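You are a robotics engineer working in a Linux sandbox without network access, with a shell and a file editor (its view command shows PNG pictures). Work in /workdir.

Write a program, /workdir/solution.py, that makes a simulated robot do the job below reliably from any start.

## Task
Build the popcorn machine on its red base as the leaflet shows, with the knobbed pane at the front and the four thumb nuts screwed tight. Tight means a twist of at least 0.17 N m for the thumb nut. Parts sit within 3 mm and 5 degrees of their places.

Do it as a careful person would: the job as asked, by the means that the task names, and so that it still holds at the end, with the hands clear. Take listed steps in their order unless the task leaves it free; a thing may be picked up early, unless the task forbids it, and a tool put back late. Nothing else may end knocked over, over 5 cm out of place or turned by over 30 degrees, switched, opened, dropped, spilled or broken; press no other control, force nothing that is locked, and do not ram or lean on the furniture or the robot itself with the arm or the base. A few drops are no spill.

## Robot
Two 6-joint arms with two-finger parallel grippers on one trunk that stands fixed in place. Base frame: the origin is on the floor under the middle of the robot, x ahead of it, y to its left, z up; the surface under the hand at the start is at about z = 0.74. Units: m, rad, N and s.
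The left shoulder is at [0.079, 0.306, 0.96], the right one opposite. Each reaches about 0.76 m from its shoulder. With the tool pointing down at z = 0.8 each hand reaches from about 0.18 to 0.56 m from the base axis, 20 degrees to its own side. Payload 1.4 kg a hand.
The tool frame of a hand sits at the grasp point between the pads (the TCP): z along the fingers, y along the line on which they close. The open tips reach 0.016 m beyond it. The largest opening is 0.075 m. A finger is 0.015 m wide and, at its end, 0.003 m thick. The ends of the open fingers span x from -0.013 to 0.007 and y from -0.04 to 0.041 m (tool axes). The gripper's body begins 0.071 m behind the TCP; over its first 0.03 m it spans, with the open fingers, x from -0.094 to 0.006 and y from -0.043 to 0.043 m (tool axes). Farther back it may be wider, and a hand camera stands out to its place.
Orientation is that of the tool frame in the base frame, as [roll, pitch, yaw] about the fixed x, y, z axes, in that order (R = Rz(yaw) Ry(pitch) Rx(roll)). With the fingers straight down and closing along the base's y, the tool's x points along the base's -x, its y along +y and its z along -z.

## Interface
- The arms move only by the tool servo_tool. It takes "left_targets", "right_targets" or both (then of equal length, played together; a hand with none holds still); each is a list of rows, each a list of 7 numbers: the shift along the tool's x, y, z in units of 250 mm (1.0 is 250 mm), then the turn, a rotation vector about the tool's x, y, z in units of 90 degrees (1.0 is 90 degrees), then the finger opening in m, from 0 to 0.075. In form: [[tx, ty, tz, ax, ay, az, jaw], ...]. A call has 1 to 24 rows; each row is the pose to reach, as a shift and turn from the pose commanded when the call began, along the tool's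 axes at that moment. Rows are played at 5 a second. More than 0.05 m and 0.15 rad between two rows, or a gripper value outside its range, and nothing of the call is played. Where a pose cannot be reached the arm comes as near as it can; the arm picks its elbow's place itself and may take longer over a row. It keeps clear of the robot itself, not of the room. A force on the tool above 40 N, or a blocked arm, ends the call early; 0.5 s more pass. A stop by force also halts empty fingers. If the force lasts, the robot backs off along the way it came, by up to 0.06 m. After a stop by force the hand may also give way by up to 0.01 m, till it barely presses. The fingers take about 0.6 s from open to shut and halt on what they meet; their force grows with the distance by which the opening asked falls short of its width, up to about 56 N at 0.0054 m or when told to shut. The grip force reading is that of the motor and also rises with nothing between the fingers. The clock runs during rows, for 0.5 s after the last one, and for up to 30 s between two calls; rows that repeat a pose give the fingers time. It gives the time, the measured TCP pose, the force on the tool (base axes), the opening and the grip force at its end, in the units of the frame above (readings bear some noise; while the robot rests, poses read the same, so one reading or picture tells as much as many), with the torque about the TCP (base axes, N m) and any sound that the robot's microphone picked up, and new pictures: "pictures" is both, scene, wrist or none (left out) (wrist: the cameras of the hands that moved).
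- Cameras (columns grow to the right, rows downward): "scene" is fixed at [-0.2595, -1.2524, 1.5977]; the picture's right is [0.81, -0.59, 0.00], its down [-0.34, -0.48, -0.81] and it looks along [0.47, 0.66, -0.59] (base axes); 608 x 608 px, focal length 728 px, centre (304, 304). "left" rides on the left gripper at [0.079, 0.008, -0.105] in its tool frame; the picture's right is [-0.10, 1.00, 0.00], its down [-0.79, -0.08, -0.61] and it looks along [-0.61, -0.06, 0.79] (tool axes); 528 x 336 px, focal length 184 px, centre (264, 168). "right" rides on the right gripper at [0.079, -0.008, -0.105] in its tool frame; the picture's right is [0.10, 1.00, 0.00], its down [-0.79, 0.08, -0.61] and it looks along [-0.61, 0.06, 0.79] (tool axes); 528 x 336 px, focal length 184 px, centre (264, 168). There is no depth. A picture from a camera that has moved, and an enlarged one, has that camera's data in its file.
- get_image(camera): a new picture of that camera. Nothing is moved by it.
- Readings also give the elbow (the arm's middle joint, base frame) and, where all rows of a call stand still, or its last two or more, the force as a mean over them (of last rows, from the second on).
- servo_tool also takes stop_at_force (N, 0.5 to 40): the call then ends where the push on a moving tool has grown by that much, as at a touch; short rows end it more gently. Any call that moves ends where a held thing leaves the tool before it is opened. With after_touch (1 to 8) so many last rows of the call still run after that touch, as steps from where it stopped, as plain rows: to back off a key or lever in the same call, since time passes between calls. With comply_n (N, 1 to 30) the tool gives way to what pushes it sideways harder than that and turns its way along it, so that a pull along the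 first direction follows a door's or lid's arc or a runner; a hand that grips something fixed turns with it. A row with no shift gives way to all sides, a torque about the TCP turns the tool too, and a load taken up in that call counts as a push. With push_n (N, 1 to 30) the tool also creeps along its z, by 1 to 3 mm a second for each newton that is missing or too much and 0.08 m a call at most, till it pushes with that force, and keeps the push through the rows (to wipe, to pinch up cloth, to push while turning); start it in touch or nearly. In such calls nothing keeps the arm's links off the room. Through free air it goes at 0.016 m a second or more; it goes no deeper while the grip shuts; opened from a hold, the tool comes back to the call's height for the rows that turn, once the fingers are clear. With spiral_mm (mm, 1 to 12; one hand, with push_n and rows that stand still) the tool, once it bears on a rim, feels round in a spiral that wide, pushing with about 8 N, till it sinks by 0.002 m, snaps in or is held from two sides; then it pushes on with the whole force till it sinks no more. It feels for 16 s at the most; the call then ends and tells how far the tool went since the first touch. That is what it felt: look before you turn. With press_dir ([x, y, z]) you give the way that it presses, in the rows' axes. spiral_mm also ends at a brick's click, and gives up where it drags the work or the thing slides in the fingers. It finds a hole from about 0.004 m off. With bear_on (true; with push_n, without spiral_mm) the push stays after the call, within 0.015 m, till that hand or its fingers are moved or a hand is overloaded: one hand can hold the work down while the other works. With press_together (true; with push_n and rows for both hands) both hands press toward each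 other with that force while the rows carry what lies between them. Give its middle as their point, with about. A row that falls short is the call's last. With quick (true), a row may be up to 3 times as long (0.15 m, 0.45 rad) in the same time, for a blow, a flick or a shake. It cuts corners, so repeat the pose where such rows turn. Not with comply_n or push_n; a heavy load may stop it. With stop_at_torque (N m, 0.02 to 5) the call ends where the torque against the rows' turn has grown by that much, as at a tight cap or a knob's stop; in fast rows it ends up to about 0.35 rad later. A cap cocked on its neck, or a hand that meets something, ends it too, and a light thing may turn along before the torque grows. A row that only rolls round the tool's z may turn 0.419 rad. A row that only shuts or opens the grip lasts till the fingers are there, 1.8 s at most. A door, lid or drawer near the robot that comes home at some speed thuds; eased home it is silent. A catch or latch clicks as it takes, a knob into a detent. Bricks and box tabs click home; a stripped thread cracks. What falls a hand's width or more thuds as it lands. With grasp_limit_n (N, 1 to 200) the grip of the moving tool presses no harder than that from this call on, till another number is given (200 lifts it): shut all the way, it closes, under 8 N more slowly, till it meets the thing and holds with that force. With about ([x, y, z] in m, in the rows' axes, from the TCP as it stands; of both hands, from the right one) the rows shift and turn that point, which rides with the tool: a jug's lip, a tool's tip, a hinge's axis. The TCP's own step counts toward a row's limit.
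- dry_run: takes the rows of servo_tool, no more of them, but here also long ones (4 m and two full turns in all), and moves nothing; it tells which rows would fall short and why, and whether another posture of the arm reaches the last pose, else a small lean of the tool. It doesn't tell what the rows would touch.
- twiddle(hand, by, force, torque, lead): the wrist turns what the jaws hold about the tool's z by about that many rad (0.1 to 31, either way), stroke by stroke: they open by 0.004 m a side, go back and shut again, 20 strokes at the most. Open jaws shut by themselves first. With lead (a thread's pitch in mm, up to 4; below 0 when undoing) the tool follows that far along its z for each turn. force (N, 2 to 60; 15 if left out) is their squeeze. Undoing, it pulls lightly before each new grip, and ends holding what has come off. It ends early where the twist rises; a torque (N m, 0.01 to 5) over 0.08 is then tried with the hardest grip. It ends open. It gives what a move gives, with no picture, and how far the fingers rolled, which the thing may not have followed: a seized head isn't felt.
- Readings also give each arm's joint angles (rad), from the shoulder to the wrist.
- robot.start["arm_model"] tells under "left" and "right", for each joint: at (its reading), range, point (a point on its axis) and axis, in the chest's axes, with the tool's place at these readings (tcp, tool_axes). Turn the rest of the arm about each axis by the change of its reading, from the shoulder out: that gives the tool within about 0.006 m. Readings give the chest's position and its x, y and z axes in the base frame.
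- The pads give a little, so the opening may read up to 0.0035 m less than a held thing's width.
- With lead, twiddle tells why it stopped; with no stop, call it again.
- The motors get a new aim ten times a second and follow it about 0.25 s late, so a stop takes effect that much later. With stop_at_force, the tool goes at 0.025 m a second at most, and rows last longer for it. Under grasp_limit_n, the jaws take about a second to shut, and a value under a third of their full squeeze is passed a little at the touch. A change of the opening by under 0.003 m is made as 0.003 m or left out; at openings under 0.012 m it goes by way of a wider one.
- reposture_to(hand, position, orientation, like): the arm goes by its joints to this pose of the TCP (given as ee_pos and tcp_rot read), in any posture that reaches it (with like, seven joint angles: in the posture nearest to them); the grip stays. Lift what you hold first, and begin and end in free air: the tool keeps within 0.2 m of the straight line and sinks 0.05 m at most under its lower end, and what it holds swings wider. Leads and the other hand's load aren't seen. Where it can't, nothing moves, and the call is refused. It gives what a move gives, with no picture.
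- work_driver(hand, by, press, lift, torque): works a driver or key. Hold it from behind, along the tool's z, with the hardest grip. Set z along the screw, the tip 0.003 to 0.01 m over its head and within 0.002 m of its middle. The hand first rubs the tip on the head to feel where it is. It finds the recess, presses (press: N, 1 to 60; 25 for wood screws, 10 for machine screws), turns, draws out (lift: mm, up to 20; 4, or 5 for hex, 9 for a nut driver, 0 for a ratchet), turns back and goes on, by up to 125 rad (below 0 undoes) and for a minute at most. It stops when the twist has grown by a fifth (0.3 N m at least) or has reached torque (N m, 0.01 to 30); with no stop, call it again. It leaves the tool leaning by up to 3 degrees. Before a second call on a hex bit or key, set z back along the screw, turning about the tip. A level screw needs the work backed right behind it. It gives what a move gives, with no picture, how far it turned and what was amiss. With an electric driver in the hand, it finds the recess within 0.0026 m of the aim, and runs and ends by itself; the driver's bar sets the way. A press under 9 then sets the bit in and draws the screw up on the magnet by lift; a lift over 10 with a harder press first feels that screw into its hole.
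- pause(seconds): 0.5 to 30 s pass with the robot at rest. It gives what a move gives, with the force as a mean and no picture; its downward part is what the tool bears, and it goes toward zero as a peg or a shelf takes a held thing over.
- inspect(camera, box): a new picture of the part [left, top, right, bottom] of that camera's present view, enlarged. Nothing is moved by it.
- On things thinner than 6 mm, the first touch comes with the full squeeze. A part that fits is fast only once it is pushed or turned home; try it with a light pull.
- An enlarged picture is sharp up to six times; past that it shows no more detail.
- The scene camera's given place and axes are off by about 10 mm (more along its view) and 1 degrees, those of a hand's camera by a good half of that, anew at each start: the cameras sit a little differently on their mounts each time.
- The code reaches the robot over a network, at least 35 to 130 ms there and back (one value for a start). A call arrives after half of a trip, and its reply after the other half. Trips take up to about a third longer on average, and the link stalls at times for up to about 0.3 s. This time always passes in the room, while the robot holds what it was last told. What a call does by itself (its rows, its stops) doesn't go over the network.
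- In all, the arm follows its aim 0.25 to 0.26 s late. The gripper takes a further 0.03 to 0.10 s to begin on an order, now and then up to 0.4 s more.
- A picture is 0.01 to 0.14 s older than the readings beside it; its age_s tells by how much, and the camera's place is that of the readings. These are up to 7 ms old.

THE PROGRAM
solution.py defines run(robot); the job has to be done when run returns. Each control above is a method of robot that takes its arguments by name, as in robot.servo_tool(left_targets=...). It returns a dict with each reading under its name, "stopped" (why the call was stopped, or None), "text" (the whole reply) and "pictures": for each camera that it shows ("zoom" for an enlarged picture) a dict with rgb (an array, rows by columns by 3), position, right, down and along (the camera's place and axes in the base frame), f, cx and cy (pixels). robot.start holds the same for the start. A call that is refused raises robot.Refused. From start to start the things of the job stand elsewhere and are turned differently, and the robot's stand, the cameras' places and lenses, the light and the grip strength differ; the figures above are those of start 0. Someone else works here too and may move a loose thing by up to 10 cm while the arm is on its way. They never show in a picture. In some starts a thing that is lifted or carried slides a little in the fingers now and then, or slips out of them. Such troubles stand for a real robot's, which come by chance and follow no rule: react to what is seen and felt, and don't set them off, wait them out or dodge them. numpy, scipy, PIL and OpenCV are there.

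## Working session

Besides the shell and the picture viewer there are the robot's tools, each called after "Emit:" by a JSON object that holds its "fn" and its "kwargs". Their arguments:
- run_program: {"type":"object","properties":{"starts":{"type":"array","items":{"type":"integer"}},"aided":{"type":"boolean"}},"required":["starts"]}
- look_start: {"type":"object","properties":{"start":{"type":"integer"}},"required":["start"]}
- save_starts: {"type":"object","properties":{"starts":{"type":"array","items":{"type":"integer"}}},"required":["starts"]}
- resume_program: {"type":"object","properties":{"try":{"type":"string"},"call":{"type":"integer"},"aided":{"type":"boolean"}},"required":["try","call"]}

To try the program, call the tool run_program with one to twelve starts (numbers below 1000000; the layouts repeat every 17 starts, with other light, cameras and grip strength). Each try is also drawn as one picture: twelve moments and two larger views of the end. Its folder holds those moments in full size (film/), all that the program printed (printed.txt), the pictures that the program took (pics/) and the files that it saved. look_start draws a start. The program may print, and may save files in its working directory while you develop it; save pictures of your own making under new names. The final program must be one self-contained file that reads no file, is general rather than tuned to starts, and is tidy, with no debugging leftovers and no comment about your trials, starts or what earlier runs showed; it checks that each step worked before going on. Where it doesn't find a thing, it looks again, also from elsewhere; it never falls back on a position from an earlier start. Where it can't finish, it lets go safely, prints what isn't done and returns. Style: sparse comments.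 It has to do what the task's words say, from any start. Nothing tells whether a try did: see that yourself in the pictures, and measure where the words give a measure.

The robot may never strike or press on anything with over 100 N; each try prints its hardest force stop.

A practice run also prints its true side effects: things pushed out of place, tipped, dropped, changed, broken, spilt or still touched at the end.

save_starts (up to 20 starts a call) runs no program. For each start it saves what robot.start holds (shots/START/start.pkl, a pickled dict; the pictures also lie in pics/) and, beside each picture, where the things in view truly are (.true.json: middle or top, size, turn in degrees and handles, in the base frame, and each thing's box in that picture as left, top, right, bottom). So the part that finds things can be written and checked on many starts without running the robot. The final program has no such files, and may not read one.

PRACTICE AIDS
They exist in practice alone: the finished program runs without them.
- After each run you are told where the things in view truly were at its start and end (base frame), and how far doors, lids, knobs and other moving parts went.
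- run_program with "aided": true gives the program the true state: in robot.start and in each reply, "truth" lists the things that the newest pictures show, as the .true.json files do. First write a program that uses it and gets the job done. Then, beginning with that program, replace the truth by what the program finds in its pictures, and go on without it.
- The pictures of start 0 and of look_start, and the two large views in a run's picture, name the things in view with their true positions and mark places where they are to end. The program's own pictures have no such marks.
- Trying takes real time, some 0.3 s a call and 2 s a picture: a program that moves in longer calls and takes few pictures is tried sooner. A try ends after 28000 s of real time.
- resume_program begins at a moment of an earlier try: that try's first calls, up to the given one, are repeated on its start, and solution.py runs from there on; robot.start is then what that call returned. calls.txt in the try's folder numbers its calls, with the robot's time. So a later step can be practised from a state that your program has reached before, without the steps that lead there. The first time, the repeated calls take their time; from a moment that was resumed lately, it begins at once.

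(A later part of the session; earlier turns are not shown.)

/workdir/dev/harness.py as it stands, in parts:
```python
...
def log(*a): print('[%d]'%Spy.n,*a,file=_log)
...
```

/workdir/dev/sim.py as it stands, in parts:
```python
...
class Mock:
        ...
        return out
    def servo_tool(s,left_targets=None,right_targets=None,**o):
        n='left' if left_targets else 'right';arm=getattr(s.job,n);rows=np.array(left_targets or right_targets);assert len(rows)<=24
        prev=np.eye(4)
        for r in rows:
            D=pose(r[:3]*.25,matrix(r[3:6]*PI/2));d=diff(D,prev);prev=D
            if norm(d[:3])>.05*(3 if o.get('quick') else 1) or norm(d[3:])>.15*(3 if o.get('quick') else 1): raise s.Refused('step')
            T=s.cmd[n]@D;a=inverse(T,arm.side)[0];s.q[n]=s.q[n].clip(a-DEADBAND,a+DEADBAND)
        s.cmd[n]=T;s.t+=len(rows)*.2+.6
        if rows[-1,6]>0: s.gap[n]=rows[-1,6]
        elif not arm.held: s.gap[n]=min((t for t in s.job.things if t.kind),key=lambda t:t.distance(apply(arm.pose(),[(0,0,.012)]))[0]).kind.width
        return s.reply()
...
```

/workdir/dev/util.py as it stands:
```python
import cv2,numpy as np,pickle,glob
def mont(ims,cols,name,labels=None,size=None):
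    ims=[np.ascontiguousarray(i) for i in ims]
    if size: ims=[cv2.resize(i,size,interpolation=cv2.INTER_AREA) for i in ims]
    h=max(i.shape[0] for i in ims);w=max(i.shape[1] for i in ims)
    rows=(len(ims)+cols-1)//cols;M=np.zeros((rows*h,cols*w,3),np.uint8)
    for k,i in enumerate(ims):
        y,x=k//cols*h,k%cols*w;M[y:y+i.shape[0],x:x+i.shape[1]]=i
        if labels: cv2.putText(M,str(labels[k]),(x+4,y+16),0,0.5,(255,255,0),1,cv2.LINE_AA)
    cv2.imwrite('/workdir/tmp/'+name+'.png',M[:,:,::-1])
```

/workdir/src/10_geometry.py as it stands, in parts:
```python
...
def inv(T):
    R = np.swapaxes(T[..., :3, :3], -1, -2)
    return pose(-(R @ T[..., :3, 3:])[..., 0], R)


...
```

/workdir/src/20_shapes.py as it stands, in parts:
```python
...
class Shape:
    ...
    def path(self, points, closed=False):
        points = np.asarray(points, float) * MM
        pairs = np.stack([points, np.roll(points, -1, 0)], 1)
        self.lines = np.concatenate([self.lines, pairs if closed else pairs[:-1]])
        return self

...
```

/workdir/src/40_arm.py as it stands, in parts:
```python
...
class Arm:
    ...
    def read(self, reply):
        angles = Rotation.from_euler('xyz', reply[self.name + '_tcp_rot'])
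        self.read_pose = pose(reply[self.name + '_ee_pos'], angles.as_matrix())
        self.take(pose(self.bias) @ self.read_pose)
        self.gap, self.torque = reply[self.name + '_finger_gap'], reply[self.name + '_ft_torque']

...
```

Emit:
{"fn": "run_program", "kwargs": {"starts": [17,18,19,20,21,22], "aided": true}}

```text
start 17: the program ran to its end; ended at 1876 s after 1260 calls; force stops 0; side effects: none; picture: runs/031_start17/film.png
truly, at the start (base frame, m): popcorn machine base middle [0.471, -0.227, 0.792], turned -89.0 degrees; steel pan middle [0.291, -0.678, 0.75], turned 122.0 degrees; heater ring middle [0.269, -0.346, 0.751], turned -139.0 degrees; popping pot middle [0.661, -0.219, 0.764], turned -75.0 degrees; brass stirrer middle [0.539, -0.409, 0.757], turned -62.0 degrees; popping pot lid middle [0.398, -0.419, 0.755], turned -101.0 degrees; corner post middle [0.34, 0.155, 0.833], turned -90.0 degrees; corner post middle [0.4, 0.155, 0.833], turned -90.0 degrees; corner post middle [0.46, 0.155, 0.833], turned -90.0 degrees; corner post middle [0.52, 0.155, 0.833], turned -90.0 degrees; wide pane middle [0.53, 0.0, 0.809], turned -90.0 degrees; narrow pane middle [0.48, 0.0, 0.809], turned -90.0 degrees; narrow pane middle [0.43, 0.0, 0.809], turned -90.0 degrees; serving pane middle [0.374, 0.0, 0.809], turned -90.0 degrees; machine roof middle [0.492, -0.61, 0.754], turned -95.0 degrees; popcorn sign middle [0.33, 0.0, 0.784], turned -90.0 degrees
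truly, at the end (base frame, m): popcorn machine base middle [0.391, -0.238, 0.792], turned -122.0 degrees; steel pan middle [0.291, -0.678, 0.75], turned 122.0 degrees; heater ring middle [0.269, -0.346, 0.751], turned -139.0 degrees; popping pot middle [0.661, -0.219, 0.764], turned -75.0 degrees; brass stirrer middle [0.539, -0.409, 0.757], turned -62.0 degrees; popping pot lid middle [0.398, -0.419, 0.755], turned -101.0 degrees; corner post middle [0.491, -0.207, 0.849], turned 146.0 degrees; corner post middle [0.381, -0.138, 0.849], turned -122.0 degrees; corner post middle [0.405, -0.342, 0.849], turned -122.0 degrees; corner post middle [0.295, -0.273, 0.849], turned 147.0 degrees; wide pane middle [0.53, 0.0, 0.809], turned -90.0 degrees; narrow pane middle [0.48, 0.0, 0.809], turned -90.0 degrees; narrow pane middle [0.43, 0.0, 0.809], turned -90.0 degrees; serving pane middle [0.374, 0.0, 0.809], turned -90.0 degrees; machine roof middle [0.395, -0.24, 0.934], turned -122.0 degrees; popcorn sign middle [0.33, 0.0, 0.784], turned -90.0 degrees

start 18: the program ran to its end; ended at 2597 s after 1371 calls; force stops 0; side effects: pm nut2 is still touched; picture: runs/031_start18/film.png
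truly, at the start (base frame, m): popcorn machine base middle [0.485, -0.112, 0.792], turned 149.0 degrees; steel pan middle [0.335, -0.521, 0.75], turned 7.0 degrees; heater ring middle [0.303, -0.344, 0.751], turned -150.0 degrees; popping pot middle [0.589, -0.314, 0.764], turned -160.0 degrees; brass stirrer middle [0.299, -0.143, 0.757], turned -88.0 degrees; popping pot lid middle [0.442, -0.314, 0.755], turned -61.0 degrees; corner post middle [0.39, 0.255, 0.833], turned -90.0 degrees; corner post middle [0.45, 0.255, 0.833], turned -90.0 degrees; corner post middle [0.51, 0.255, 0.833], turned -90.0 degrees; corner post middle [0.57, 0.255, 0.833], turned -90.0 degrees; wide pane middle [0.58, 0.1, 0.809], turned -90.0 degrees; narrow pane middle [0.53, 0.1, 0.809], turned -90.0 degrees; narrow pane middle [0.48, 0.1, 0.809], turned -90.0 degrees; serving pane middle [0.424, 0.1, 0.809], turned -90.0 degrees; machine roof middle [0.552, -0.49, 0.754], turned -174.0 degrees; popcorn sign middle [0.38, 0.1, 0.784], turned -90.0 degrees
truly, at the end (base frame, m): popcorn machine base middle [0.417, -0.15, 0.792], turned 165.0 degrees; steel pan middle [0.335, -0.521, 0.75], turned 7.0 degrees; heater ring middle [0.308, -0.336, 0.751], turned -148.0 degrees; popping pot middle [0.589, -0.314, 0.764], turned -160.0 degrees; brass stirrer middle [0.297, -0.143, 0.757], turned -82.0 degrees; popping pot lid middle [0.444, -0.315, 0.755], turned -60.0 degrees; corner post middle [0.493, -0.208, 0.821], turned -165.0 degrees; corner post middle [0.479, -0.238, 0.849], turned 165.0 degrees; corner post middle [0.355, -0.07, 0.849], turned -105.0 degrees; corner post middle [0.323, -0.196, 0.849], turned 165.0 degrees; wide pane middle [0.58, 0.1, 0.809], turned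 -90.0 degrees; narrow pane middle [0.53, 0.1, 0.809], turned -90.0 degrees; narrow pane middle [0.48, 0.1, 0.809], turned -90.0 degrees; serving pane middle [0.424, 0.1, 0.809], turned -90.0 degrees; machine roof middle [0.403, -0.305, 0.823], turned -162.0 degrees; popcorn sign middle [0.38, 0.1, 0.784], turned -90.0 degrees

start 19: the program ran to its end; ended at 2237 s after 1475 calls; force stops 0; side effects: pm nut1 is still touched; picture: runs/031_start19/film.png
truly, at the start (base frame, m): popcorn machine base middle [0.422, -0.211, 0.792], turned -91.0 degrees; steel pan middle [0.286, -0.591, 0.75], turned -84.0 degrees; heater ring middle [0.267, -0.468, 0.751], turned -114.0 degrees; popping pot middle [0.552, -0.384, 0.764], turned -71.0 degrees; brass stirrer middle [0.255, -0.311, 0.757], turned -132.0 degrees; popping pot lid middle [0.401, -0.384, 0.755], turned -96.0 degrees; corner post middle [0.34, 0.155, 0.833], turned -90.0 degrees; corner post middle [0.4, 0.155, 0.833], turned -90.0 degrees; corner post middle [0.46, 0.155, 0.833], turned -90.0 degrees; corner post middle [0.52, 0.155, 0.833], turned -90.0 degrees; wide pane middle [0.53, 0.0, 0.809], turned -90.0 degrees; narrow pane middle [0.48, 0.0, 0.809], turned -90.0 degrees; narrow pane middle [0.43, 0.0, 0.809], turned -90.0 degrees; serving pane middle [0.374, 0.0, 0.809], turned -90.0 degrees; machine roof middle [0.491, -0.642, 0.754], turned 146.0 degrees; popcorn sign middle [0.33, 0.0, 0.784], turned -90.0 degrees
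truly, at the end (base frame, m): popcorn machine base middle [0.387, -0.203, 0.792], turned -112.0 degrees; steel pan middle [0.286, -0.591, 0.75], turned -84.0 degrees; heater ring middle [0.267, -0.468, 0.751], turned -114.0 degrees; popping pot middle [0.552, -0.384, 0.764], turned -71.0 degrees; brass stirrer middle [0.255, -0.311, 0.757], turned -132.0 degrees; popping pot lid middle [0.401, -0.384, 0.755], turned -96.0 degrees; corner post middle [0.479, -0.154, 0.849], turned 158.0 degrees; corner post middle [0.421, -0.302, 0.849], turned 158.0 degrees; corner post middle [0.359, -0.106, 0.849], turned -22.0 degrees; corner post middle [0.3, -0.254, 0.849], turned 158.0 degrees; wide pane middle [0.45, -0.227, 0.854], turned -112.0 degrees; narrow pane middle [0.36, -0.278, 0.855], turned 158.0 degrees; narrow pane middle [0.419, -0.13, 0.854], turned 158.0 degrees; serving pane middle [0.324, -0.177, 0.854], turned -112.0 degrees; machine roof middle [0.39, -0.204, 0.934], turned -112.0 degrees; popcorn sign middle [0.33, 0.0, 0.784], turned -90.0 degrees

start 20: the program ran to its end; ended at 2210 s after 1412 calls; force stops 0; side effects: pm nut2 is still touched; picture: runs/031_start20/film.png
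truly, at the start (base frame, m): popcorn machine base middle [0.391, -0.186, 0.792], turned -86.0 degrees; steel pan middle [0.285, -0.609, 0.75], turned -4.0 degrees; heater ring middle [0.268, -0.445, 0.751], turned -123.0 degrees; popping pot middle [0.573, -0.282, 0.764], turned -110.0 degrees; brass stirrer middle [0.234, -0.349, 0.757], turned 13.0 degrees; popping pot lid middle [0.375, -0.355, 0.755], turned -90.0 degrees; corner post middle [0.34, 0.205, 0.833], turned -90.0 degrees; corner post middle [0.4, 0.205, 0.833], turned -90.0 degrees; corner post middle [0.46, 0.205, 0.833], turned -90.0 degrees; corner post middle [0.52, 0.205, 0.833], turned -90.0 degrees; wide pane middle [0.53, 0.05, 0.809], turned -90.0 degrees; narrow pane middle [0.48, 0.05, 0.809], turned -90.0 degrees; narrow pane middle [0.43, 0.05, 0.809], turned -90.0 degrees; serving pane middle [0.374, 0.05, 0.809], turned -90.0 degrees; machine roof middle [0.502, -0.547, 0.754], turned 65.0 degrees; popcorn sign middle [0.33, 0.05, 0.784], turned -90.0 degrees
truly, at the end (base frame, m): popcorn machine base middle [0.425, -0.218, 0.792], turned -114.0 degrees; steel pan middle [0.285, -0.609, 0.75], turned -4.0 degrees; heater ring middle [0.268, -0.445, 0.751], turned -123.0 degrees; popping pot middle [0.573, -0.282, 0.764], turned -110.0 degrees; brass stirrer middle [0.234, -0.349, 0.757], turned 13.0 degrees; popping pot lid middle [0.375, -0.355, 0.755], turned -90.0 degrees; corner post middle [0.52, -0.173, 0.849], turned 154.0 degrees; corner post middle [0.454, -0.319, 0.849], turned 155.0 degrees; corner post middle [0.402, -0.12, 0.849], turned -114.0 degrees; corner post middle [0.335, -0.265, 0.849], turned 155.0 degrees; wide pane middle [0.487, -0.245, 0.854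], turned -114.0 degrees; narrow pane middle [0.394, -0.292, 0.854], turned 156.0 degrees; narrow pane middle [0.461, -0.146, 0.854], turned 155.0 degrees; serving pane middle [0.363, -0.19, 0.855], turned -115.0 degrees; machine roof middle [0.429, -0.22, 0.934], turned -114.0 degrees; popcorn sign middle [0.33, 0.05, 0.784], turned -90.0 degrees

start 21: the program ran to its end; ended at 881 s after 686 calls; force stops 0; side effects: none; picture: runs/031_start21/film.png
truly, at the start (base frame, m): popcorn machine base middle [0.503, -0.163, 0.792], turned -96.0 degrees; steel pan middle [0.323, -0.629, 0.75], turned -106.0 degrees; heater ring middle [0.371, -0.458, 0.751], turned 147.0 degrees; popping pot middle [0.591, -0.363, 0.764], turned 174.0 degrees; brass stirrer middle [0.31, -0.366, 0.757], turned -7.0 degrees; popping pot lid middle [0.448, -0.352, 0.755], turned -86.0 degrees; corner post middle [0.39, 0.205, 0.833], turned -90.0 degrees; corner post middle [0.45, 0.205, 0.833], turned -90.0 degrees; corner post middle [0.51, 0.205, 0.833], turned -90.0 degrees; corner post middle [0.57, 0.205, 0.833], turned -90.0 degrees; wide pane middle [0.58, 0.05, 0.809], turned -90.0 degrees; narrow pane middle [0.53, 0.05, 0.809], turned -90.0 degrees; narrow pane middle [0.48, 0.05, 0.809], turned -90.0 degrees; serving pane middle [0.424, 0.05, 0.809], turned -90.0 degrees; machine roof middle [0.512, -0.578, 0.754], turned 88.0 degrees; popcorn sign middle [0.38, 0.05, 0.784], turned -90.0 degrees
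truly, at the end (base frame, m): popcorn machine base middle [0.422, -0.189, 0.792], turned -117.0 degrees; steel pan middle [0.323, -0.629, 0.75], turned -106.0 degrees; heater ring middle [0.371, -0.458, 0.751], turned 147.0 degrees; popping pot middle [0.591, -0.363, 0.764], turned 174.0 degrees; brass stirrer middle [0.31, -0.366, 0.757], turned -7.0 degrees; popping pot lid middle [0.444, -0.36, 0.755], turned -82.0 degrees; corner post middle [0.285, 0.126, 0.75], turned -70.0 degrees; corner post middle [0.45, 0.205, 0.833], turned -90.0 degrees; corner post middle [0.51, 0.205, 0.833], turned -90.0 degrees; corner post middle [0.57, 0.205, 0.833], turned -90.0 degrees; wide pane middle [0.58, 0.05, 0.809], turned -90.0 degrees; narrow pane middle [0.53, 0.05, 0.809], turned -90.0 degrees; narrow pane middle [0.48, 0.05, 0.809], turned -90.0 degrees; serving pane middle [0.424, 0.05, 0.809], turned -90.0 degrees; machine roof middle [0.512, -0.578, 0.754], turned 88.0 degrees; popcorn sign middle [0.38, 0.05, 0.784], turned -90.0 degrees

start 22: the program ran to its end; ended at 2410 s after 1525 calls; force stops 0; side effects: pm nut2 is still touched; pm nut2 does not stay where it was left; picture: runs/031_start22/film.png
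truly, at the start (base frame, m): popcorn machine base middle [0.529, -0.129, 0.792], turned -83.0 degrees; steel pan middle [0.342, -0.491, 0.75], turned -92.0 degrees; heater ring middle [0.318, -0.335, 0.751], turned 104.0 degrees; popping pot middle [0.635, -0.299, 0.764], turned -178.0 degrees; brass stirrer middle [0.285, -0.148, 0.757], turned -4.0 degrees; popping pot lid middle [0.468, -0.312, 0.755], turned -93.0 degrees; corner post middle [0.39, 0.255, 0.833], turned -90.0 degrees; corner post middle [0.45, 0.255, 0.833], turned -90.0 degrees; corner post middle [0.51, 0.255, 0.833], turned -90.0 degrees; corner post middle [0.57, 0.255, 0.833], turned -90.0 degrees; wide pane middle [0.58, 0.1, 0.809], turned -90.0 degrees; narrow pane middle [0.53, 0.1, 0.809], turned -90.0 degrees; narrow pane middle [0.48, 0.1, 0.809], turned -90.0 degrees; serving pane middle [0.424, 0.1, 0.809], turned -90.0 degrees; machine roof middle [0.562, -0.518, 0.754], turned -64.0 degrees; popcorn sign middle [0.38, 0.1, 0.784], turned -90.0 degrees
truly, at the end (base frame, m): popcorn machine base middle [0.414, -0.179, 0.792], turned -117.0 degrees; steel pan middle [0.342, -0.491, 0.75], turned -92.0 degrees; heater ring middle [0.318, -0.335, 0.751], turned 104.0 degrees; popping pot middle [0.635, -0.299, 0.764], turned -178.0 degrees; brass stirrer middle [0.285, -0.148, 0.757], turned -4.0 degrees; popping pot lid middle [0.447, -0.351, 0.755], turned -74.0 degrees; corner post middle [0.511, -0.138, 0.849], turned -118.0 degrees; corner post middle [0.395, -0.079, 0.849], turned -117.0 degrees; corner post middle [0.439, -0.281, 0.849], turned 153.0 degrees; corner post middle [0.322, -0.222, 0.849], turned 153.0 degrees; wide pane middle [0.474, -0.209, 0.854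], turned -116.0 degrees; narrow pane middle [0.381, -0.252, 0.854], turned 153.0 degrees; narrow pane middle [0.453, -0.108, 0.854], turned 153.0 degrees; serving pane middle [0.353, -0.148, 0.854], turned -117.0 degrees; machine roof middle [0.417, -0.18, 0.934], turned -116.0 degrees; popcorn sign middle [0.38, 0.1, 0.784], turned -90.0 degrees
```

```bash
cd /workdir; for s in 17 18 19 20 21 22; do echo == $s; grep -E "STEP|TROUBLE|GAVE|END|Error" runs/031_start$s/log.txt | grep -v CHECK | sed -E 's/ \(np.*wall/ wall/; s/np.int64//g; s/persist>install>//; s/wall [0-9]+ cpu [0-9]+ //' | sed -E "s/STEP ([0-9]+) \('([a-z ]+)'.*sim ([0-9]+)/S\1@\3/" | awk '{ if ($2 ~ /^S[0-9]/) printf "%s ", $2; else printf "\n%s", substr($0,1,110) }' | head -24; echo; done
```

```text
== 17
S5@204 S6@267 
[182] TROUBLE the right arm is held back fetch>pick>grasp>reach:777S7@341 S8@419 S13@518 S14@593 S15@917 
[617] TROUBLE the nut missed its stud start_nut:1988
[677] TROUBLE the nut missed its stud start_nut:1988
[737] TROUBLE the nut missed its stud start_nut:1988
[739] TROUBLE the nut could not be brought within reach fetch:1586
[740] TROUBLE the nut could not be brought within reach fetch:1586
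[741] TROUBLE the nut could not be brought within reach fetch:1586
[742] TROUBLE the nut could not be brought within reach fetch:1586
[743] TROUBLE the nut could not be brought within reach fetch:1586
[743] GAVE UP 15 the nut could not be brought within reachS16@1192 
[835] TROUBLE the nut missed its stud start_nut:1988
[837] TROUBLE the nut could not be brought within reach fetch:1586
[838] TROUBLE the nut could not be brought within reach fetch:1586
[839] TROUBLE the nut could not be brought within reach fetch:1586
[840] TROUBLE the nut could not be brought within reach fetch:1586
[841] TROUBLE the nut could not be brought within reach fetch:1586
[842] TROUBLE the nut could not be brought within reach fetch:1586
[843] TROUBLE the nut could not be brought within reach fetch:1586
[843] GAVE UP 16 the nut could not be brought within reachS17@1326 
[931] TROUBLE the nut missed its stud start_nut:1988
[986] TROUBLE the nut missed its stud start_nut:1988
[1041] TROUBLE the nut missed its stud start_nut:1988
[1133] TROUBLE the nut missed its stud start_nut:1988

== 18
S5@200 S6@291 S7@403 S8@506 S13@611 
[454] TROUBLE the roof did not go in seat:2064
[520] TROUBLE the roof did not go in seat:2064
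[581] TROUBLE the roof did not go in seat:2064
[646] TROUBLE the roof did not go in seat:2064
[706] TROUBLE the roof did not go in seat:2064S14@1536 
[836] TROUBLE the nut missed its stud start_nut:1988
[911] TROUBLE the nut missed its stud start_nut:1988
[955] TROUBLE the right arm is held back start_nut>hover>reach:777
[1037] TROUBLE the nut is not where it was tighten>pinch:2000
[1075] TROUBLE the nut is not where it was tighten>pinch:2000
[1093] TROUBLE the nut is not where it was tighten>pinch:2000
[1171] TROUBLE the nut is not where it was tighten>pinch:2000
[1190] TROUBLE the nut is not where it was tighten>pinch:2000
[1190] GAVE UP 14 the nut is not where it wasS15@2278 
[1206] TROUBLE the right arm is held back fetch>pick>reach:777
[1224] TROUBLE the base is not where it was start_nut>approach>hover>sight:1822
[1248] TROUBLE the right arm is held back start_nut>approach>hover>reach:777
[1257] TROUBLE the right arm is held back start_nut>approach>hover>reach:777
[1266] TROUBLE the right arm is held back start_nut>approach>hover>reach:777
[1275] TROUBLE the right arm is held back start_nut>approach>hover>reach:777
[1284] TROUBLE the right arm is held back start_nut>approach>hover>reach:777
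[1293] TROUBLE the right arm is held back start_nut>approach>hover>reach:777
[1293] GAVE UP 15 the right arm is held back

== 19
S5@203 S6@265 S7@343 S8@416 S9@524 S10@651 S11@771 
[460] TROUBLE the right arm is held back fetch>pick>grasp>reach:777S12@885 S13@979 S14@1057 S15@1478 
[952] TROUBLE the nut missed its stud start_nut:1988
[1020] TROUBLE the nut missed its stud start_nut:1988
[1109] TROUBLE the nut missed its stud start_nut:1988
[1210] TROUBLE the nut missed its stud start_nut:1988
[1294] TROUBLE the nut missed its stud start_nut:1988
[1356] TROUBLE the nut missed its stud start_nut:1988
[1428] TROUBLE the nut missed its stud start_nut:1988
    if time.time()-T0>LIMIT*60: raise TimeoutError('wall limit')
TimeoutError: wall limit
== 20
S5@173 S6@243 S7@318 S8@414 S9@522 S10@601 S11@676 S12@754 S13@847 
[636] TROUBLE the roof did not go in seat:2064S14@1134 
[801] TROUBLE the nut is not where it was tighten>pinch:2000S15@1496 
[954] TROUBLE the nut missed its stud start_nut:1988
[1046] TROUBLE the nut missed its stud start_nut:1988
[1048] TROUBLE the nut could not be brought within reach fetch:1586
[1049] TROUBLE the nut could not be brought within reach fetch:1586
[1050] TROUBLE the nut could not be brought within reach fetch:1586
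[1051] TROUBLE the nut could not be brought within reach fetch:1586
[1052] TROUBLE the nut could not be brought within reach fetch:1586
[1053] TROUBLE the nut could not be brought within reach fetch:1586
[1053] GAVE UP 15 the nut could not be brought within reachS16@1765 
[1158] TROUBLE the nut missed its stud start_nut:1988
[1219] TROUBLE the nut missed its stud start_nut:1988
[1292] TROUBLE the nut missed its stud start_nut:1988
[1352] TROUBLE the nut missed its stud start_nut:1988
    if time.time()-T0>LIMIT*60: raise TimeoutError('wall limit')
TimeoutError: wall limit
== 21

[93] TROUBLE the cup is not where it was persist>bring_base>relay>pick>grasp:1463S5@234 
[155] TROUBLE the post is not where it was seat>approach>travel>glide>send:731
[236] TROUBLE the post was not found again persist>refind:2150
[311] TROUBLE the post was not found again persist>refind:2150
[386] TROUBLE the post was not found again persist>refind:2150
[461] TROUBLE the post was not found again persist>refind:2150
[536] TROUBLE the post was not found again persist>refind:2150
[611] TROUBLE the post was not found again persist>refind:2150
[686] TROUBLE the post was not found again persist>refind:2150
[686] GAVE UP 5 the post was not found again
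[686] END sim 879
== 22
S5@198 S6@294 S7@398 S8@510 S9@615 S10@694 S11@837 S12@986 S13@1074 
[651] TROUBLE the roof could not be brought within reach fetch:1586
[657] TROUBLE the roof is not where it was fetch>relay>pick>grasp:1463S14@1284 
[861] TROUBLE the nut missed its stud start_nut:1988
[1013] TROUBLE the nut is not where it was tighten>pinch:2000S15@1810 
[1151] TROUBLE the nut missed its stud start_nut:1988
[1206] TROUBLE the nut missed its stud start_nut:1988
[1271] TROUBLE the nut missed its stud start_nut:1988
[1326] TROUBLE the nut missed its stud start_nut:1988
[1386] TROUBLE the nut missed its stud start_nut:1988
[1447] TROUBLE the nut missed its stud start_nut:1988
[1522] TROUBLE the nut missed its stud start_nut:1988
    if time.time()-T0>LIMIT*60: raise TimeoutError('wall limit')
TimeoutError: wall limit
```

```bash
cd /workdir && awk '/STEP 14/{f=1} /STEP 15/{f=0} f' runs/031_start17/log.txt | grep -v "   fit\|leans\|sight\|CHECK" | sed 's/servo_tool//; s/; the commanded pose is now the measured one//' | cut -c1-130 | head -90
```

```text
[391] STEP 14 ('nut', (np.int64(-80), np.int64(65), 138), 0, 9) wall 693 cpu 93 sim 593
[391] strokes [ 3  2  0  7 19 21 21  2]
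[391] direct nut 1.22
[402] gap nut 23.8
[406] view left 0.32 0.88 0.0 0.0
[413] hover [-1.4  0.2 -4.1 -6.3  1.7 -0. ]
[418] hover [ 0.3 -0.6 -2.4 -8.9 -2.7 -0. ]
[420]   stirred [ 0.7 -0.1 -1.8  0.8  2.   0. ]
[424]   nut seen [-0.2 -0.5  6.1] [9.1 5.1]
[427]   nut turned [-3.6 -1.1  5.7] [0.06, 0.01, 0.12]
[435]   stroke 0 21 [0.04, -0.04, 0.07] 24.4 [ 0.7  3.5 -0.5 13.4 -2.4  6.8]
[439]   stroke 1 21 [0.0, -0.02, -0.01] 24.4 [ 1.3  1.1  1.2  5.2 -6.3  7.2]
[443]   stroke 2 21 [-0.01, -0.07, 0.08] 24.4 [ 1.5  2.3  1.3  1.8 -5.5  0. ]
[447]   stroke 3 21 [-0.02, 0.01, 0.1] 24.4 [ 1.2  1.5  1.3  8.3 -8.1  2.6]
[451]   stroke 4 21 [0.08, 0.05, 0.09] 24.4 [ 1.1  2.7  2.1  6.9 -7.4  7.9]
[455]   stroke 5 21 [0.03, 0.0, 0.09] 24.4 [ 1.1  1.8  1.6  7.  -5.3  5.3]
[459]   stroke 6 21 [0.01, 0.0, 0.09] 24.4 [ 1.4  2.2  0.8  5.3 -3.7  2.6]
[463]   stroke 7 21 [0.0, -0.01, 0.09] 24.4 [ 1.5  1.8  2.1  6.  -5.5  7.4]
[467]   stroke 8 21 [0.04, 0.0, 0.08] 24.4 [ 1.4  2.3  2.2  6.  -5.5  9.7]
[471]   stroke 9 21 [0.0, 0.02, 0.08] 24.1 [ 1.6  1.2  1.9  2.4 -7.4  8.3]
[475]   stroke 10 21 [-0.04, 0.0, 0.11] 23.8 [ 1.5  1.3  1.3  1.7 -5.6  4.4]
[479]   stroke 11 21 [0.0, -0.07, 0.1] 23.8 [ 1.4  2.6  0.8 -0.3 -1.3  5.1]
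[483]   stroke 12 21 [0.04, 0.07, 0.13] 23.8 [ 1.4  1.5  2.  -1.1 -4.6  8.9]
[487]   !  {'stopped': 'stopped in row 13 (right hand): the torque grew by the amount asked'}
[487]   stroke 13 21 [0.07, 0.02, -0.09] 23.8 [  -1.7   -0.9   -0.5   -4.7   -0.8 1041.1]
[491]    wring 0 21 [-0.1, -0.03, -0.05] [1.9 3.7 2.5] 23.1
[492]    wring 35 47 [0.06, -0.19, 0.12] [2.3 4.2 2.7] 23.1
[493]    wring 70 75 [-0.03, -0.15, 0.1] [2.5 3.9 2.7] 23.1
[494]    wring 105 117 [-0.03, -0.1, 0.18] [2.1 4.1 2.6] 23.1
[495]    wring 140 147 [0.03, 0.03, 0.26] [2.  4.3 2.8] 23.1
[496]    wring 167 169 [0.03, -0.28, 0.24] [2.6 4.7 3. ] 23.1
[497]    wring 196 200 [0.08, -0.15, 0.38] [2.1 5.2 2.4] 23.1
[498]    wring 205 203 [0.03, 0.1, 0.22] [2.1 4.8 2.8] 23.1
[499]    wring 238 237 [0.04, -0.23, 0.3] [2.4 5.3 2.8] 23.1
[500]    wring 259 250 [0.01, -0.19, 0.3] [2.7 5.3 2.9] 23.1
[501]    wring 279 279 [0.06, 0.07, 0.39] [2.4 4.7 2.9] 23.1
[502]    wring 287 282 [0.08, -0.03, 0.29] [2.2 5.3 2.8] 23.1
[503]    wring 310 303 [0.01, -0.16, 0.36] [2.6 4.9 3. ] 23.1
[504]    wring 322 315 [0.06, -0.14, 0.36] [2.6 4.7 3. ] 23.1
[505]    wring 334 323 [0.04, -0.15, 0.35] [2.8 4.7 3.1] 23.1
[506]    wring 348 337 [0.09, -0.05, 0.37] [2.6 4.8 2.9] 23.1
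[507]    wring 359 347 [0.0, -0.15, 0.36] [2.6 5.1 3. ] 23.1
[508]    wring 371 357 [0.02, -0.17, 0.38] [2.7 4.8 2.9] 23.1
[509]    wring 381 363 [0.02, -0.16, 0.37] [3.1 4.7 3. ] 23.1
[510]    wring 391 377 [0.03, -0.13, 0.4] [3.  4.8 3. ] 23.1
[511]    wring 398 381 [0.03, -0.14, 0.39] [3.  4.8 3. ] 23.1
[512]    wring 406 388 [0.06, -0.13, 0.38] [2.9 5.  2.9] 23.1
[513]    wring 415 397 [0.02, -0.02, 0.5] [3.  5.5 3.1] 23.1
[514]    wring 415 401 [0.06, -0.14, 0.36] [3.  5.4 2.9] 23.1
[515]    wring 428 410 [0.03, -0.13, 0.35] [3.  4.8 2.9] 23.1
[516]    wring 441 427 [0.02, -0.09, 0.47] [2.8 5.2 2.8] 23.1
[517]    wring 441 428 [0.04, -0.08, 0.33] [2.9 5.  2.8] 23.1
[518]    wring 458 443 [-0.02, -0.09, 0.42] [2.9 5.3 2.7] 23.1
[519]    wring 462 444 [-0.05, -0.13, 0.36] [2.9 5.3 2.7] 23.1
[520]    wring 474 453 [0.06, -0.05, 0.42] [3.1 5.2 2.7] 23.1
[521]    wring 478 459 [0.04, 0.05, 0.59] [2.7 5.7 2.8] 23.1
[527] PLACED nut [ 2.1 -0.8  1.2 -9.4 -0.9 -0.1] 0.47
[528] TRUTH 14 [('post', [-80.0, 66.0, 59.0], 0), ('post', [-80.0, -64.0, 59.0], 0), ('post', [80.0, 65.0, 59.0], 0), ('post', [80
```

```bash
cd /workdir && for s in 17 19 20 22; do echo == $s; grep -E "STEP 1[4-7]|nut seen" runs/031_start$s/log.txt | sed -E 's/STEP ([0-9]+).*/\nS\1/; s/.*nut seen //' | tr -s ' ' | awk '{printf "%s | ", $0} END{print ""}' | sed -E 's/\] \[[^]]*\]/]/g' | cut -c1-900; done
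```

```text
== 17
[391]  | S14 | [-0.2 -0.5 6.1] | [528]  | S15 | [-1.8 -0.8 8.6] | [-2.1 -2.6 6.9] | [0.2 0.3 9.3] | [-3.8 1. 9.4] | [-1.3 1.8 9.8] | [-1.3 2. 10.6] | [-1.3 0.5 9.9] | [-0.2 1.7 10.9] | [-0.1 1.3 10.3] | [-2. 1. 10.3] | [-1.8 0.9 10.4] | [-0.1 -0.1 10.6] | [754]  | S16 | [-0.2 0.2 10.4] | [-0.3 1. 10.5] | [1.4 1.6 8.5] | [1.6 3. 9.5] | [856]  | S17 | [ 0.5 -0.2 9.4] | [-2.4 -1. 9.4] | [-3.2 1.7 9.5] | [-2.8 1.1 9.3] | [-2.6 -0.1 9.1] | [0.5 0.4 9.2] | [-1.1 1.3 9.3] | [-0.9 1.4 6.9] | [-0.6 0.8 10.6] | [0.1 1.3 8.7] | [-2.6 2.3 8.9] | [ 0.3 -0.4 8.6] | [-0.4 1.8 9.1] | [-3.1 0.4 4.8] | [-0. -1.9 5. ] | [-1. 1.9 2.5] | [-0.1 1.7 6. ] | 
== 19
[618]  | S14 | [-0.6 -0.2 5.6] | [847]  | S15 | [0.8 1.5 6.7] | [1.1 1.5 7.3] | [1.3 1.6 7.3] | [0.6 0.8 7.2] | [1.2 1.7 7.5] | [-1.8 -0.7 9.6] | [-1.2 0.9 9.8] | [ 1. -1.8 9.7] | [1.1 1.3 7.4] | [0.9 1.6 7.6] | [1.2 1.4 7.5] | [0.9 1.5 7.4] | [1.6 1.7 7.8] | [1.3 1.3 7.5] | [0.9 1.4 7.4] | [1.2 1.2 7.6] | [1.1 1.4 7.6] | [1.4 2.1 6. ] | [-0.4 -1.4 7.7] | [-1.7 0.4 7.6] | [-0.8 0.7 8.3] | [0. 0.3 8.5] | [2.9 3.1 9.2] | [0.1 0.4 9.1] | [3.1 2. 9.7] | [-0.9 1.5 9.9] | [-0.9 0.8 9.8] | [-0.4 1.9 9.8] | [1.7 1.5 6.7] | [0.3 1.1 7.9] | 
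== 20
[679]  | S14 | [-0.4 0.2 6.3] | [850]  | S15 | [ 2.3 -0.1 9.8] | [1.6 0.5 8.8] | [ 0.1 -0.9 10. ] | [-0.2 0.1 10.1] | [ 0. -0.6 10. ] | [1.5 1.1 7.8] | [-0.3 1.5 10.3] | [ 0.6 0. 10.9] | [1066]  | S16 | [-0.1 2.1 9.8] | [0.1 1.1 9.6] | [-0.5 0.2 9.4] | [0.5 1.4 9.8] | [-2.3 -0.1 9.4] | [-0.8 0.9 9.3] | [-1.8 0.5 9.3] | [-1.8 1.4 9.2] | [-3. 2.1 10.3] | [-1.5 -0.5 9.6] | [ 0. -0.6 9.5] | [0.1 0.5 9.6] | [-2.1 0.5 9.9] | [0.6 1.6 9.9] | [-0.6 0.5 9.8] | [-1.1 0.5 9.8] | [0.3 2.4 9.8] | [ 0.9 -0.1 9.4] | [-1.3 0.1 9.4] | 
== 22
[765]  | S14 | [-2.1 2.8 7.4] | [-2.7 1.9 8.8] | [-1.3 -1.9 5.1] | [-1.8 2.3 7.8] | [ 1.1 -0.2 7.3] | [1.3 0.5 7.6] | [-0.6 0.1 5.6] | [1064]  | S15 | [-1.8 0.3 8.8] | [-2.9 2.5 8.9] | [-4. 2.6 8.9] | [-2.4 1. 8.9] | [-2.4 0.2 9.6] | [-3.8 1.2 9.7] | [-4. 0.3 9.8] | [-3.6 1.2 9.9] | [-0.8 0.1 9.8] | [-3.4 2.1 9.7] | [-4.4 1.4 9.6] | [-6.5 2.6 6.4] | [-2.1 1.6 9.7] | [-0.5 1.4 9.6] | [-4.1 1.2 9.7] | [-3.7 1.9 9.6] | [-3. 0.7 10.2] | [-2. 1.1 10.1] | [-2.3 3.5 10.3] | [-4.5 2. 10.4] | [-0.1 0.4 10.4] | [-0.8 1.4 10.5] | [-1.2 1.8 10.4] | [-3.5 3.9 6.6] | [-1.2 1.2 10.3] | [-2.4 1.6 10.7] | [-2.3 3. 10. ] | [-2.9 3.1 9.9] | 
```

```bash
cd /workdir && awk '/STEP 15/{f=1} /TROUBLE/{if(f) exit} f' runs/031_start17/log.txt | sed 's/array//g' | cut -c1-125 | sed -n '1,75p'; cat dev/m.py
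```

```text
[528] STEP 15 ('nut', (np.int64(-80), np.int64(-65), 138), 0, 9) wall 1139 cpu 109 sim 917
[528] strokes [ 5  6 16 24 24 23 23 12]
[528] direct nut 0.96
[532]    fit 0532_171 nut/r 0.74 0.79 [-2.9  2.3  7.   5.5  2.6 -2.6]
[538]    fit 0538_172 nut/r 0.76 0.78 [ 1.2 -0.9 -0.6  0.4  0.3  0. ]
[541] gap nut 23.8
[543]    fit 0543_173 nut/r 0.71 0.75 [-0.   0.4 -0.8  4.6  1.1 -0.1]
[544] view left 0.32 0.91 0.0 0.0
[546]    fit 0546_174 nut/r 0.72 0.59 [-0.3  0.1 -0.3  0.2  0.4  0.1]
[549]    fit 0549_175 base/r 0.00 0.50 [ 5.2 -1.  -7.2  0.7  4.4 -6.3]
[549]    fit 0549_176 nut/r 0.69 0.57 [-0.1 -0.4  0.1 -1.3 -0.7  0. ]
[549]    fit 0549_177 post/r 0.53 0.50 [-2.1 -1.   2.8  5.5  8.2 20.8]
[549]    fit 0549_178 roof/r 0.80 0.94 [-0.2  0.4  0.7  3.5  5.3 -2.1]
[551]    fit 0551_179 base/l 0.71 0.91 [ 0.6 -4.  -1.7 -1.  -3.9 -2.1]
[551]    fit 0551_180 nut/l 0.46 0.85 [ 0.2  0.8 -2.1 13.4 13.7 -0.7]
[551]    fit 0551_181 post/l 0.66 0.92 [ 0.5 -0.5 -0.6 -0.4 -2.2  4.9]
[551]    fit 0551_182 roof/l 0.60 0.88 [-0.4  0.8  0.7 -3.3 -2.8 -5.5]
[551]    sight [-1.3 -1.1  0.4  1.  -0.3 -0.6] [-0.4  0.5 -0.6  4.   4.6  0.4] [ 0.6 -2.3 -2.5 -5.  -2.6 -4. ]
[551]    leans [([ 0.2, -0. ]), ([0.1, 0. ])]
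[551] hover [-2.7 -3.6 -2.2 -7.3  0.1  0. ]
[554]    fit 0554_183 base/r 0.00 0.50 [-1.6 -2.9 -1.8 -1.7 -4.9  0.9]
[554]    fit 0554_184 nut/r 0.70 0.60 [ 0.4 -0.8  0.4 -3.8 -3.4  0. ]
[554]    fit 0554_185 post/r 0.00 0.50 [ -2.8  -4.7   2.4   4.1 -11.5  -4.5]
[554]    fit 0554_186 roof/r 0.68 0.96 [ 0.7 -1.9  1.4  4.8  6.1 -2.6]
[556]    fit 0556_187 base/l 0.69 0.91 [-0.1 -1.1 -0.9 -0.5 -1.8 -1.4]
[556]    fit 0556_188 nut/l 0.46 0.84 [-0.8  1.2 -1.9 11.5 11.2  0.1]
[556]    fit 0556_189 post/l 0.66 0.92 [-0.4  1.9  2.   4.2 -0.8  7.1]
[556]    fit 0556_190 roof/l 0.62 0.85 [-0.5  0.8  0.1 -4.9 -2.6 -3.2]
[556]    sight [ 0.9 -2.5  0.1  1.   1.  -0.9] [-0.2  0.1 -0.2  3.1 -1.  -0.8] [-0.7  0.3 -1.9 -3.4 -2.6 -2.7]
[556]    leans [([1. , 0.9]), ([0.9, 1. ])]
[556] hover [-2.2 -3.7  2.4  1.4 11.5 -0. ]
[559]    fit 0559_191 base/r 0.00 0.50 [ 6.4  0.4 -7.5  2.  -0.4 -4.4]
[559]    fit 0559_192 nut/r 0.67 0.56 [ 0.5 -0.1  0.7 -3.2 -4.3 -0.1]
[559]    fit 0559_193 post/r 0.00 0.50 [ 1.1  4.2 -4.2 -3.2  6.  42.2]
[559]    fit 0559_194 roof/r 0.59 0.97 [-0.  -0.5  1.9  1.5  2.5  0.6]
[561]    fit 0561_195 base/l 0.69 0.91 [-0.5 -0.1 -1.3 -0.1 -1.8 -1.2]
[561]    fit 0561_196 nut/l 0.46 0.80 [-0.3  0.8 -1.1 11.4 10.5 -0.2]
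[561]    fit 0561_197 post/l 0.69 0.93 [-0.2  0.8  1.3 23.6 10.8 16.5]
[561]    fit 0561_198 roof/l 0.62 0.84 [-0.4  0.5  0.1 -4.9 -3.4 -2.8]
[561]    sight [-0.  -0.9  0.1 -0.2 -0.1 -0.1] [-0.1 -0.  -0.   0.5  1.1 -0.6] [-0.9  1.1 -1.5 -1.6 -2.1 -2.5]
[561]    leans [([2.1, 2.8]), ([1.9, 3. ])]
[561] hover [-0.6 -1.4  1.9 -3.   4.  -0. ]
[564]    fit 0564_199 base/r 0.00 0.50 [-0.8 -4.6  4.4 -4.9 -0.5 -4.5]
[564]    fit 0564_200 nut/r 0.64 0.57 [ 0.3 -1.1  1.1 -7.8 -5.7  0.2]
[564]    fit 0564_201 post/r 0.00 0.50 [-0.7  1.2  0.7 -2.2  2.   5.6]
[564]    fit 0564_202 roof/r 0.66 0.97 [ 0.1 -0.   1.9  1.9  2.2  1.8]
[566]    fit 0566_203 base/l 0.69 0.91 [-0.3  0.2 -1.4 -0.4 -1.7 -1.2]
[566]    fit 0566_204 nut/l 0.44 0.82 [-0.9  1.  -1.5 13.2 12.  -0. ]
[566]    fit 0566_205 post/l 0.63 0.92 [ 0.5 -0.6 -0.7 -0.8 -1.1  3.7]
[566]    fit 0566_206 roof/l 0.62 0.82 [ 0.1  0.   0.7 -1.5 -2.2 -4. ]
[566]    sight [ 0.   0.1 -0.2 -0.8 -0.4 -0.2] [ 0.2 -0.   0.1 -1.   0.7  1.2] [-0.5  0.3 -2.1 -2.5 -2.4 -2.6]
[566]    leans [([1.9, 2.7]), ([1.8, 2.9])]
[566] hover [ 0.1 -0.1 -0.7 -7.2 -3.6 -0. ]
[568]   stirred [-1.9 -0.4  0.9  6.2  5.5 -1.1]
[570]    fit 0570_207 base/r 0.00 0.50 [ 0.1 -4.2 -2.7 -4.2  5.  -6.2]
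[570]    fit 0570_208 nut/r 0.71 0.57 [ 0.7 -0.6  0.7 -3.6 -3.9 -0. ]
[570]    fit 0570_209 post/r 0.00 0.50 [ -2.5   6.5  -2.1 -20.9  -4.6   9.5]
[570]    fit 0570_210 roof/r 0.72 0.96 [0.2 0.5 1.6 5.  4.4 4.2]
[572]    fit 0572_211 base/l 0.69 0.92 [-0.5 -0.1 -1.2 -0.5 -1.8 -0.8]
[572]    fit 0572_212 nut/l 0.47 0.85 [-0.9  1.4 -1.6 17.  16.4 -0.1]
[572]    fit 0572_213 post/l 0.65 0.93 [ 0.2 -0.  -0.1  1.1  2.  -0.3]
[572]    fit 0572_214 roof/l 0.65 0.88 [-0.1  0.1  0.6 -2.1 -2.1 -3.4]
[572]    sight [ 0.3  0.4  0.1  0.7 -0.3  0.1] [-0.2  0.  -0.1  1.6  2.4 -1. ] [-0.6  0.3 -2.  -2.8 -2.3 -2.6]
[572]    leans [([2. , 3.3]), ([1.9, 3.4])]
[572]   nut seen [-1.8 -0.8  8.6] [ 6.6 -1.1]
[575]    fit 0575_215 base/r 0.00 0.50 [-4.3 -0.1  2.  -3.9 -3.7 -2.1]
[575]    fit 0575_216 nut/r 0.66 0.58 [ 0.5 -1.1  0.8 -8.7 -8.1  0.2]
[575]    fit 0575_217 post/r 0.00 0.50 [-0.4  1.8  3.8 -1.2  8.4 -0.7]
[575]    fit 0575_218 roof/r 0.68 0.96 [-0.2 -0.3  1.6  1.1  2.   0.3]
[577]    fit 0577_219 base/l 0.70 0.92 [-0.4  0.2 -1.2 -0.8 -2.1 -0.6]
[577]    fit 0577_220 nut/l 0.46 0.85 [-0.6  0.9 -1.5 12.2 11.2 -0.2]
[577]    fit 0577_221 post/l 0.64 0.92 [ 0.5 -0.6 -1.8 -7.7 -3.2 -0.7]
[577]    fit 0577_222 roof/l 0.62 0.84 [ 0.2 -0.1  0.7  0.  -1.7 -3.7]
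[577]    sight [-0.4 -0.1 -0.5 -1.9 -0.  -0.2] [ 0.1 -0.   0.1 -0.3 -0.1  1.4] [-0.3  0.  -2.1 -3.6 -2.7 -2.1]
[577]    leans [([1. , 2.1]), ([0.9, 2.2])]
import sys,glob,cv2
sys.path.insert(0,'/workdir/dev')
from util import mont
ims=[];labels=[]
for k in sys.argv[1:]:
    if 's' in k or k[0]=='0': run=glob.glob('/workdir/runs/%s*'%k.replace('s','_start'))[0];continue
    one=k.endswith('a') or k.endswith('b');f=sorted(glob.glob(run+'/fits/*_%s.jpg'%k.rstrip('ab')))[0];im=cv2.imread(f)[...,::-1]
    for i in (['ab'.index(k[-1])] if one else range(im.shape[1]//528)): ims.append(im[:,528*i:528*i+528]);labels.append(f.split('/')[-1][:-4])
mont(ims,3,'x',labels)
```

```bash
cd /workdir && python dev/m.py 031s17 200 202b 204 205b
```

```text
(no output)
```

View /workdir/tmp/x.png

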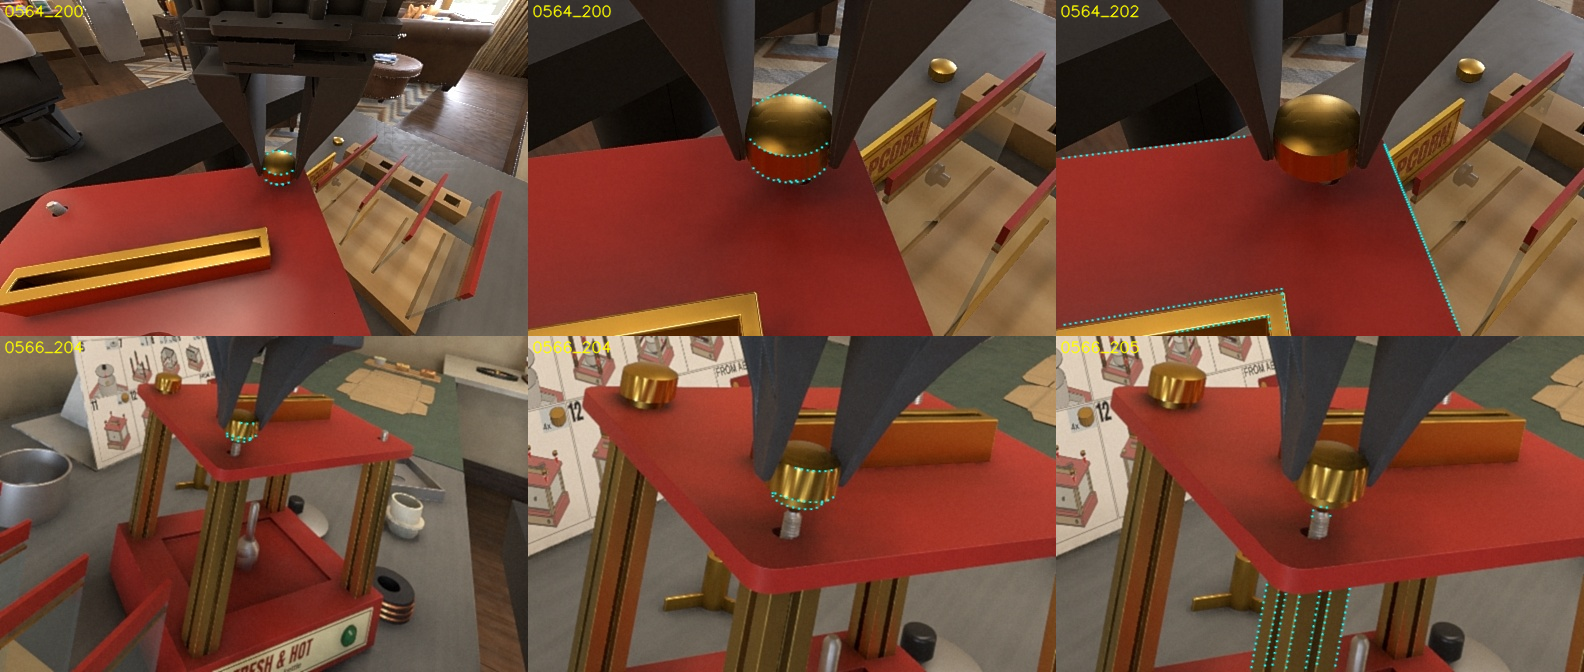

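```bash
cd /workdir && cat > dev/t44.py <<'E'
import sys,glob,re,pickle,cv2,numpy as np
sys.path.insert(0,'/workdir/dev')
from util import mont
ims=[];labels=[]
for s in (17,19,20,22):
    run='/workdir/runs/031_start%d'%s;L=open(run+'/log.txt').read().split('\n')
    for step in (14,15):
        i=next(i for i,l in enumerate(L) if 'STEP %d'%step in l)
        for cam in 'rl':
            name=next(l.split()[2] for l in L[i:] if ' post/'+cam in l)
            _,T,prior,score,views=pickle.load(open(run+'/fits/%s.pkl'%name,'rb'))
            rgb,f,c,C=views[1][:4];p=np.linalg.inv(C)@prior@[0,0,.174,1];u,v=c+f*p[:2]/p[2];h=f/p[2]*.019
            M=np.array([[-128/h,0,128+u*128/h],[0,-128/h,128+v*128/h]]);ims.append(cv2.warpAffine(rgb,M,(256,256),flags=cv2.INTER_CUBIC));labels.append('%d %s %s'%(s,name,cam))
im=np.vstack([np.hstack([cv2.putText(a.copy(),l,(2,12),0,.45,(255,255,0)) for a,l in zip(ims[k:k+4],labels[k:k+4])]) for k in range(0,16,4)])
cv2.imwrite('/workdir/tmp/x.png',im[...,::-1])
E
python dev/t44.py
```

```text
(no output)
```

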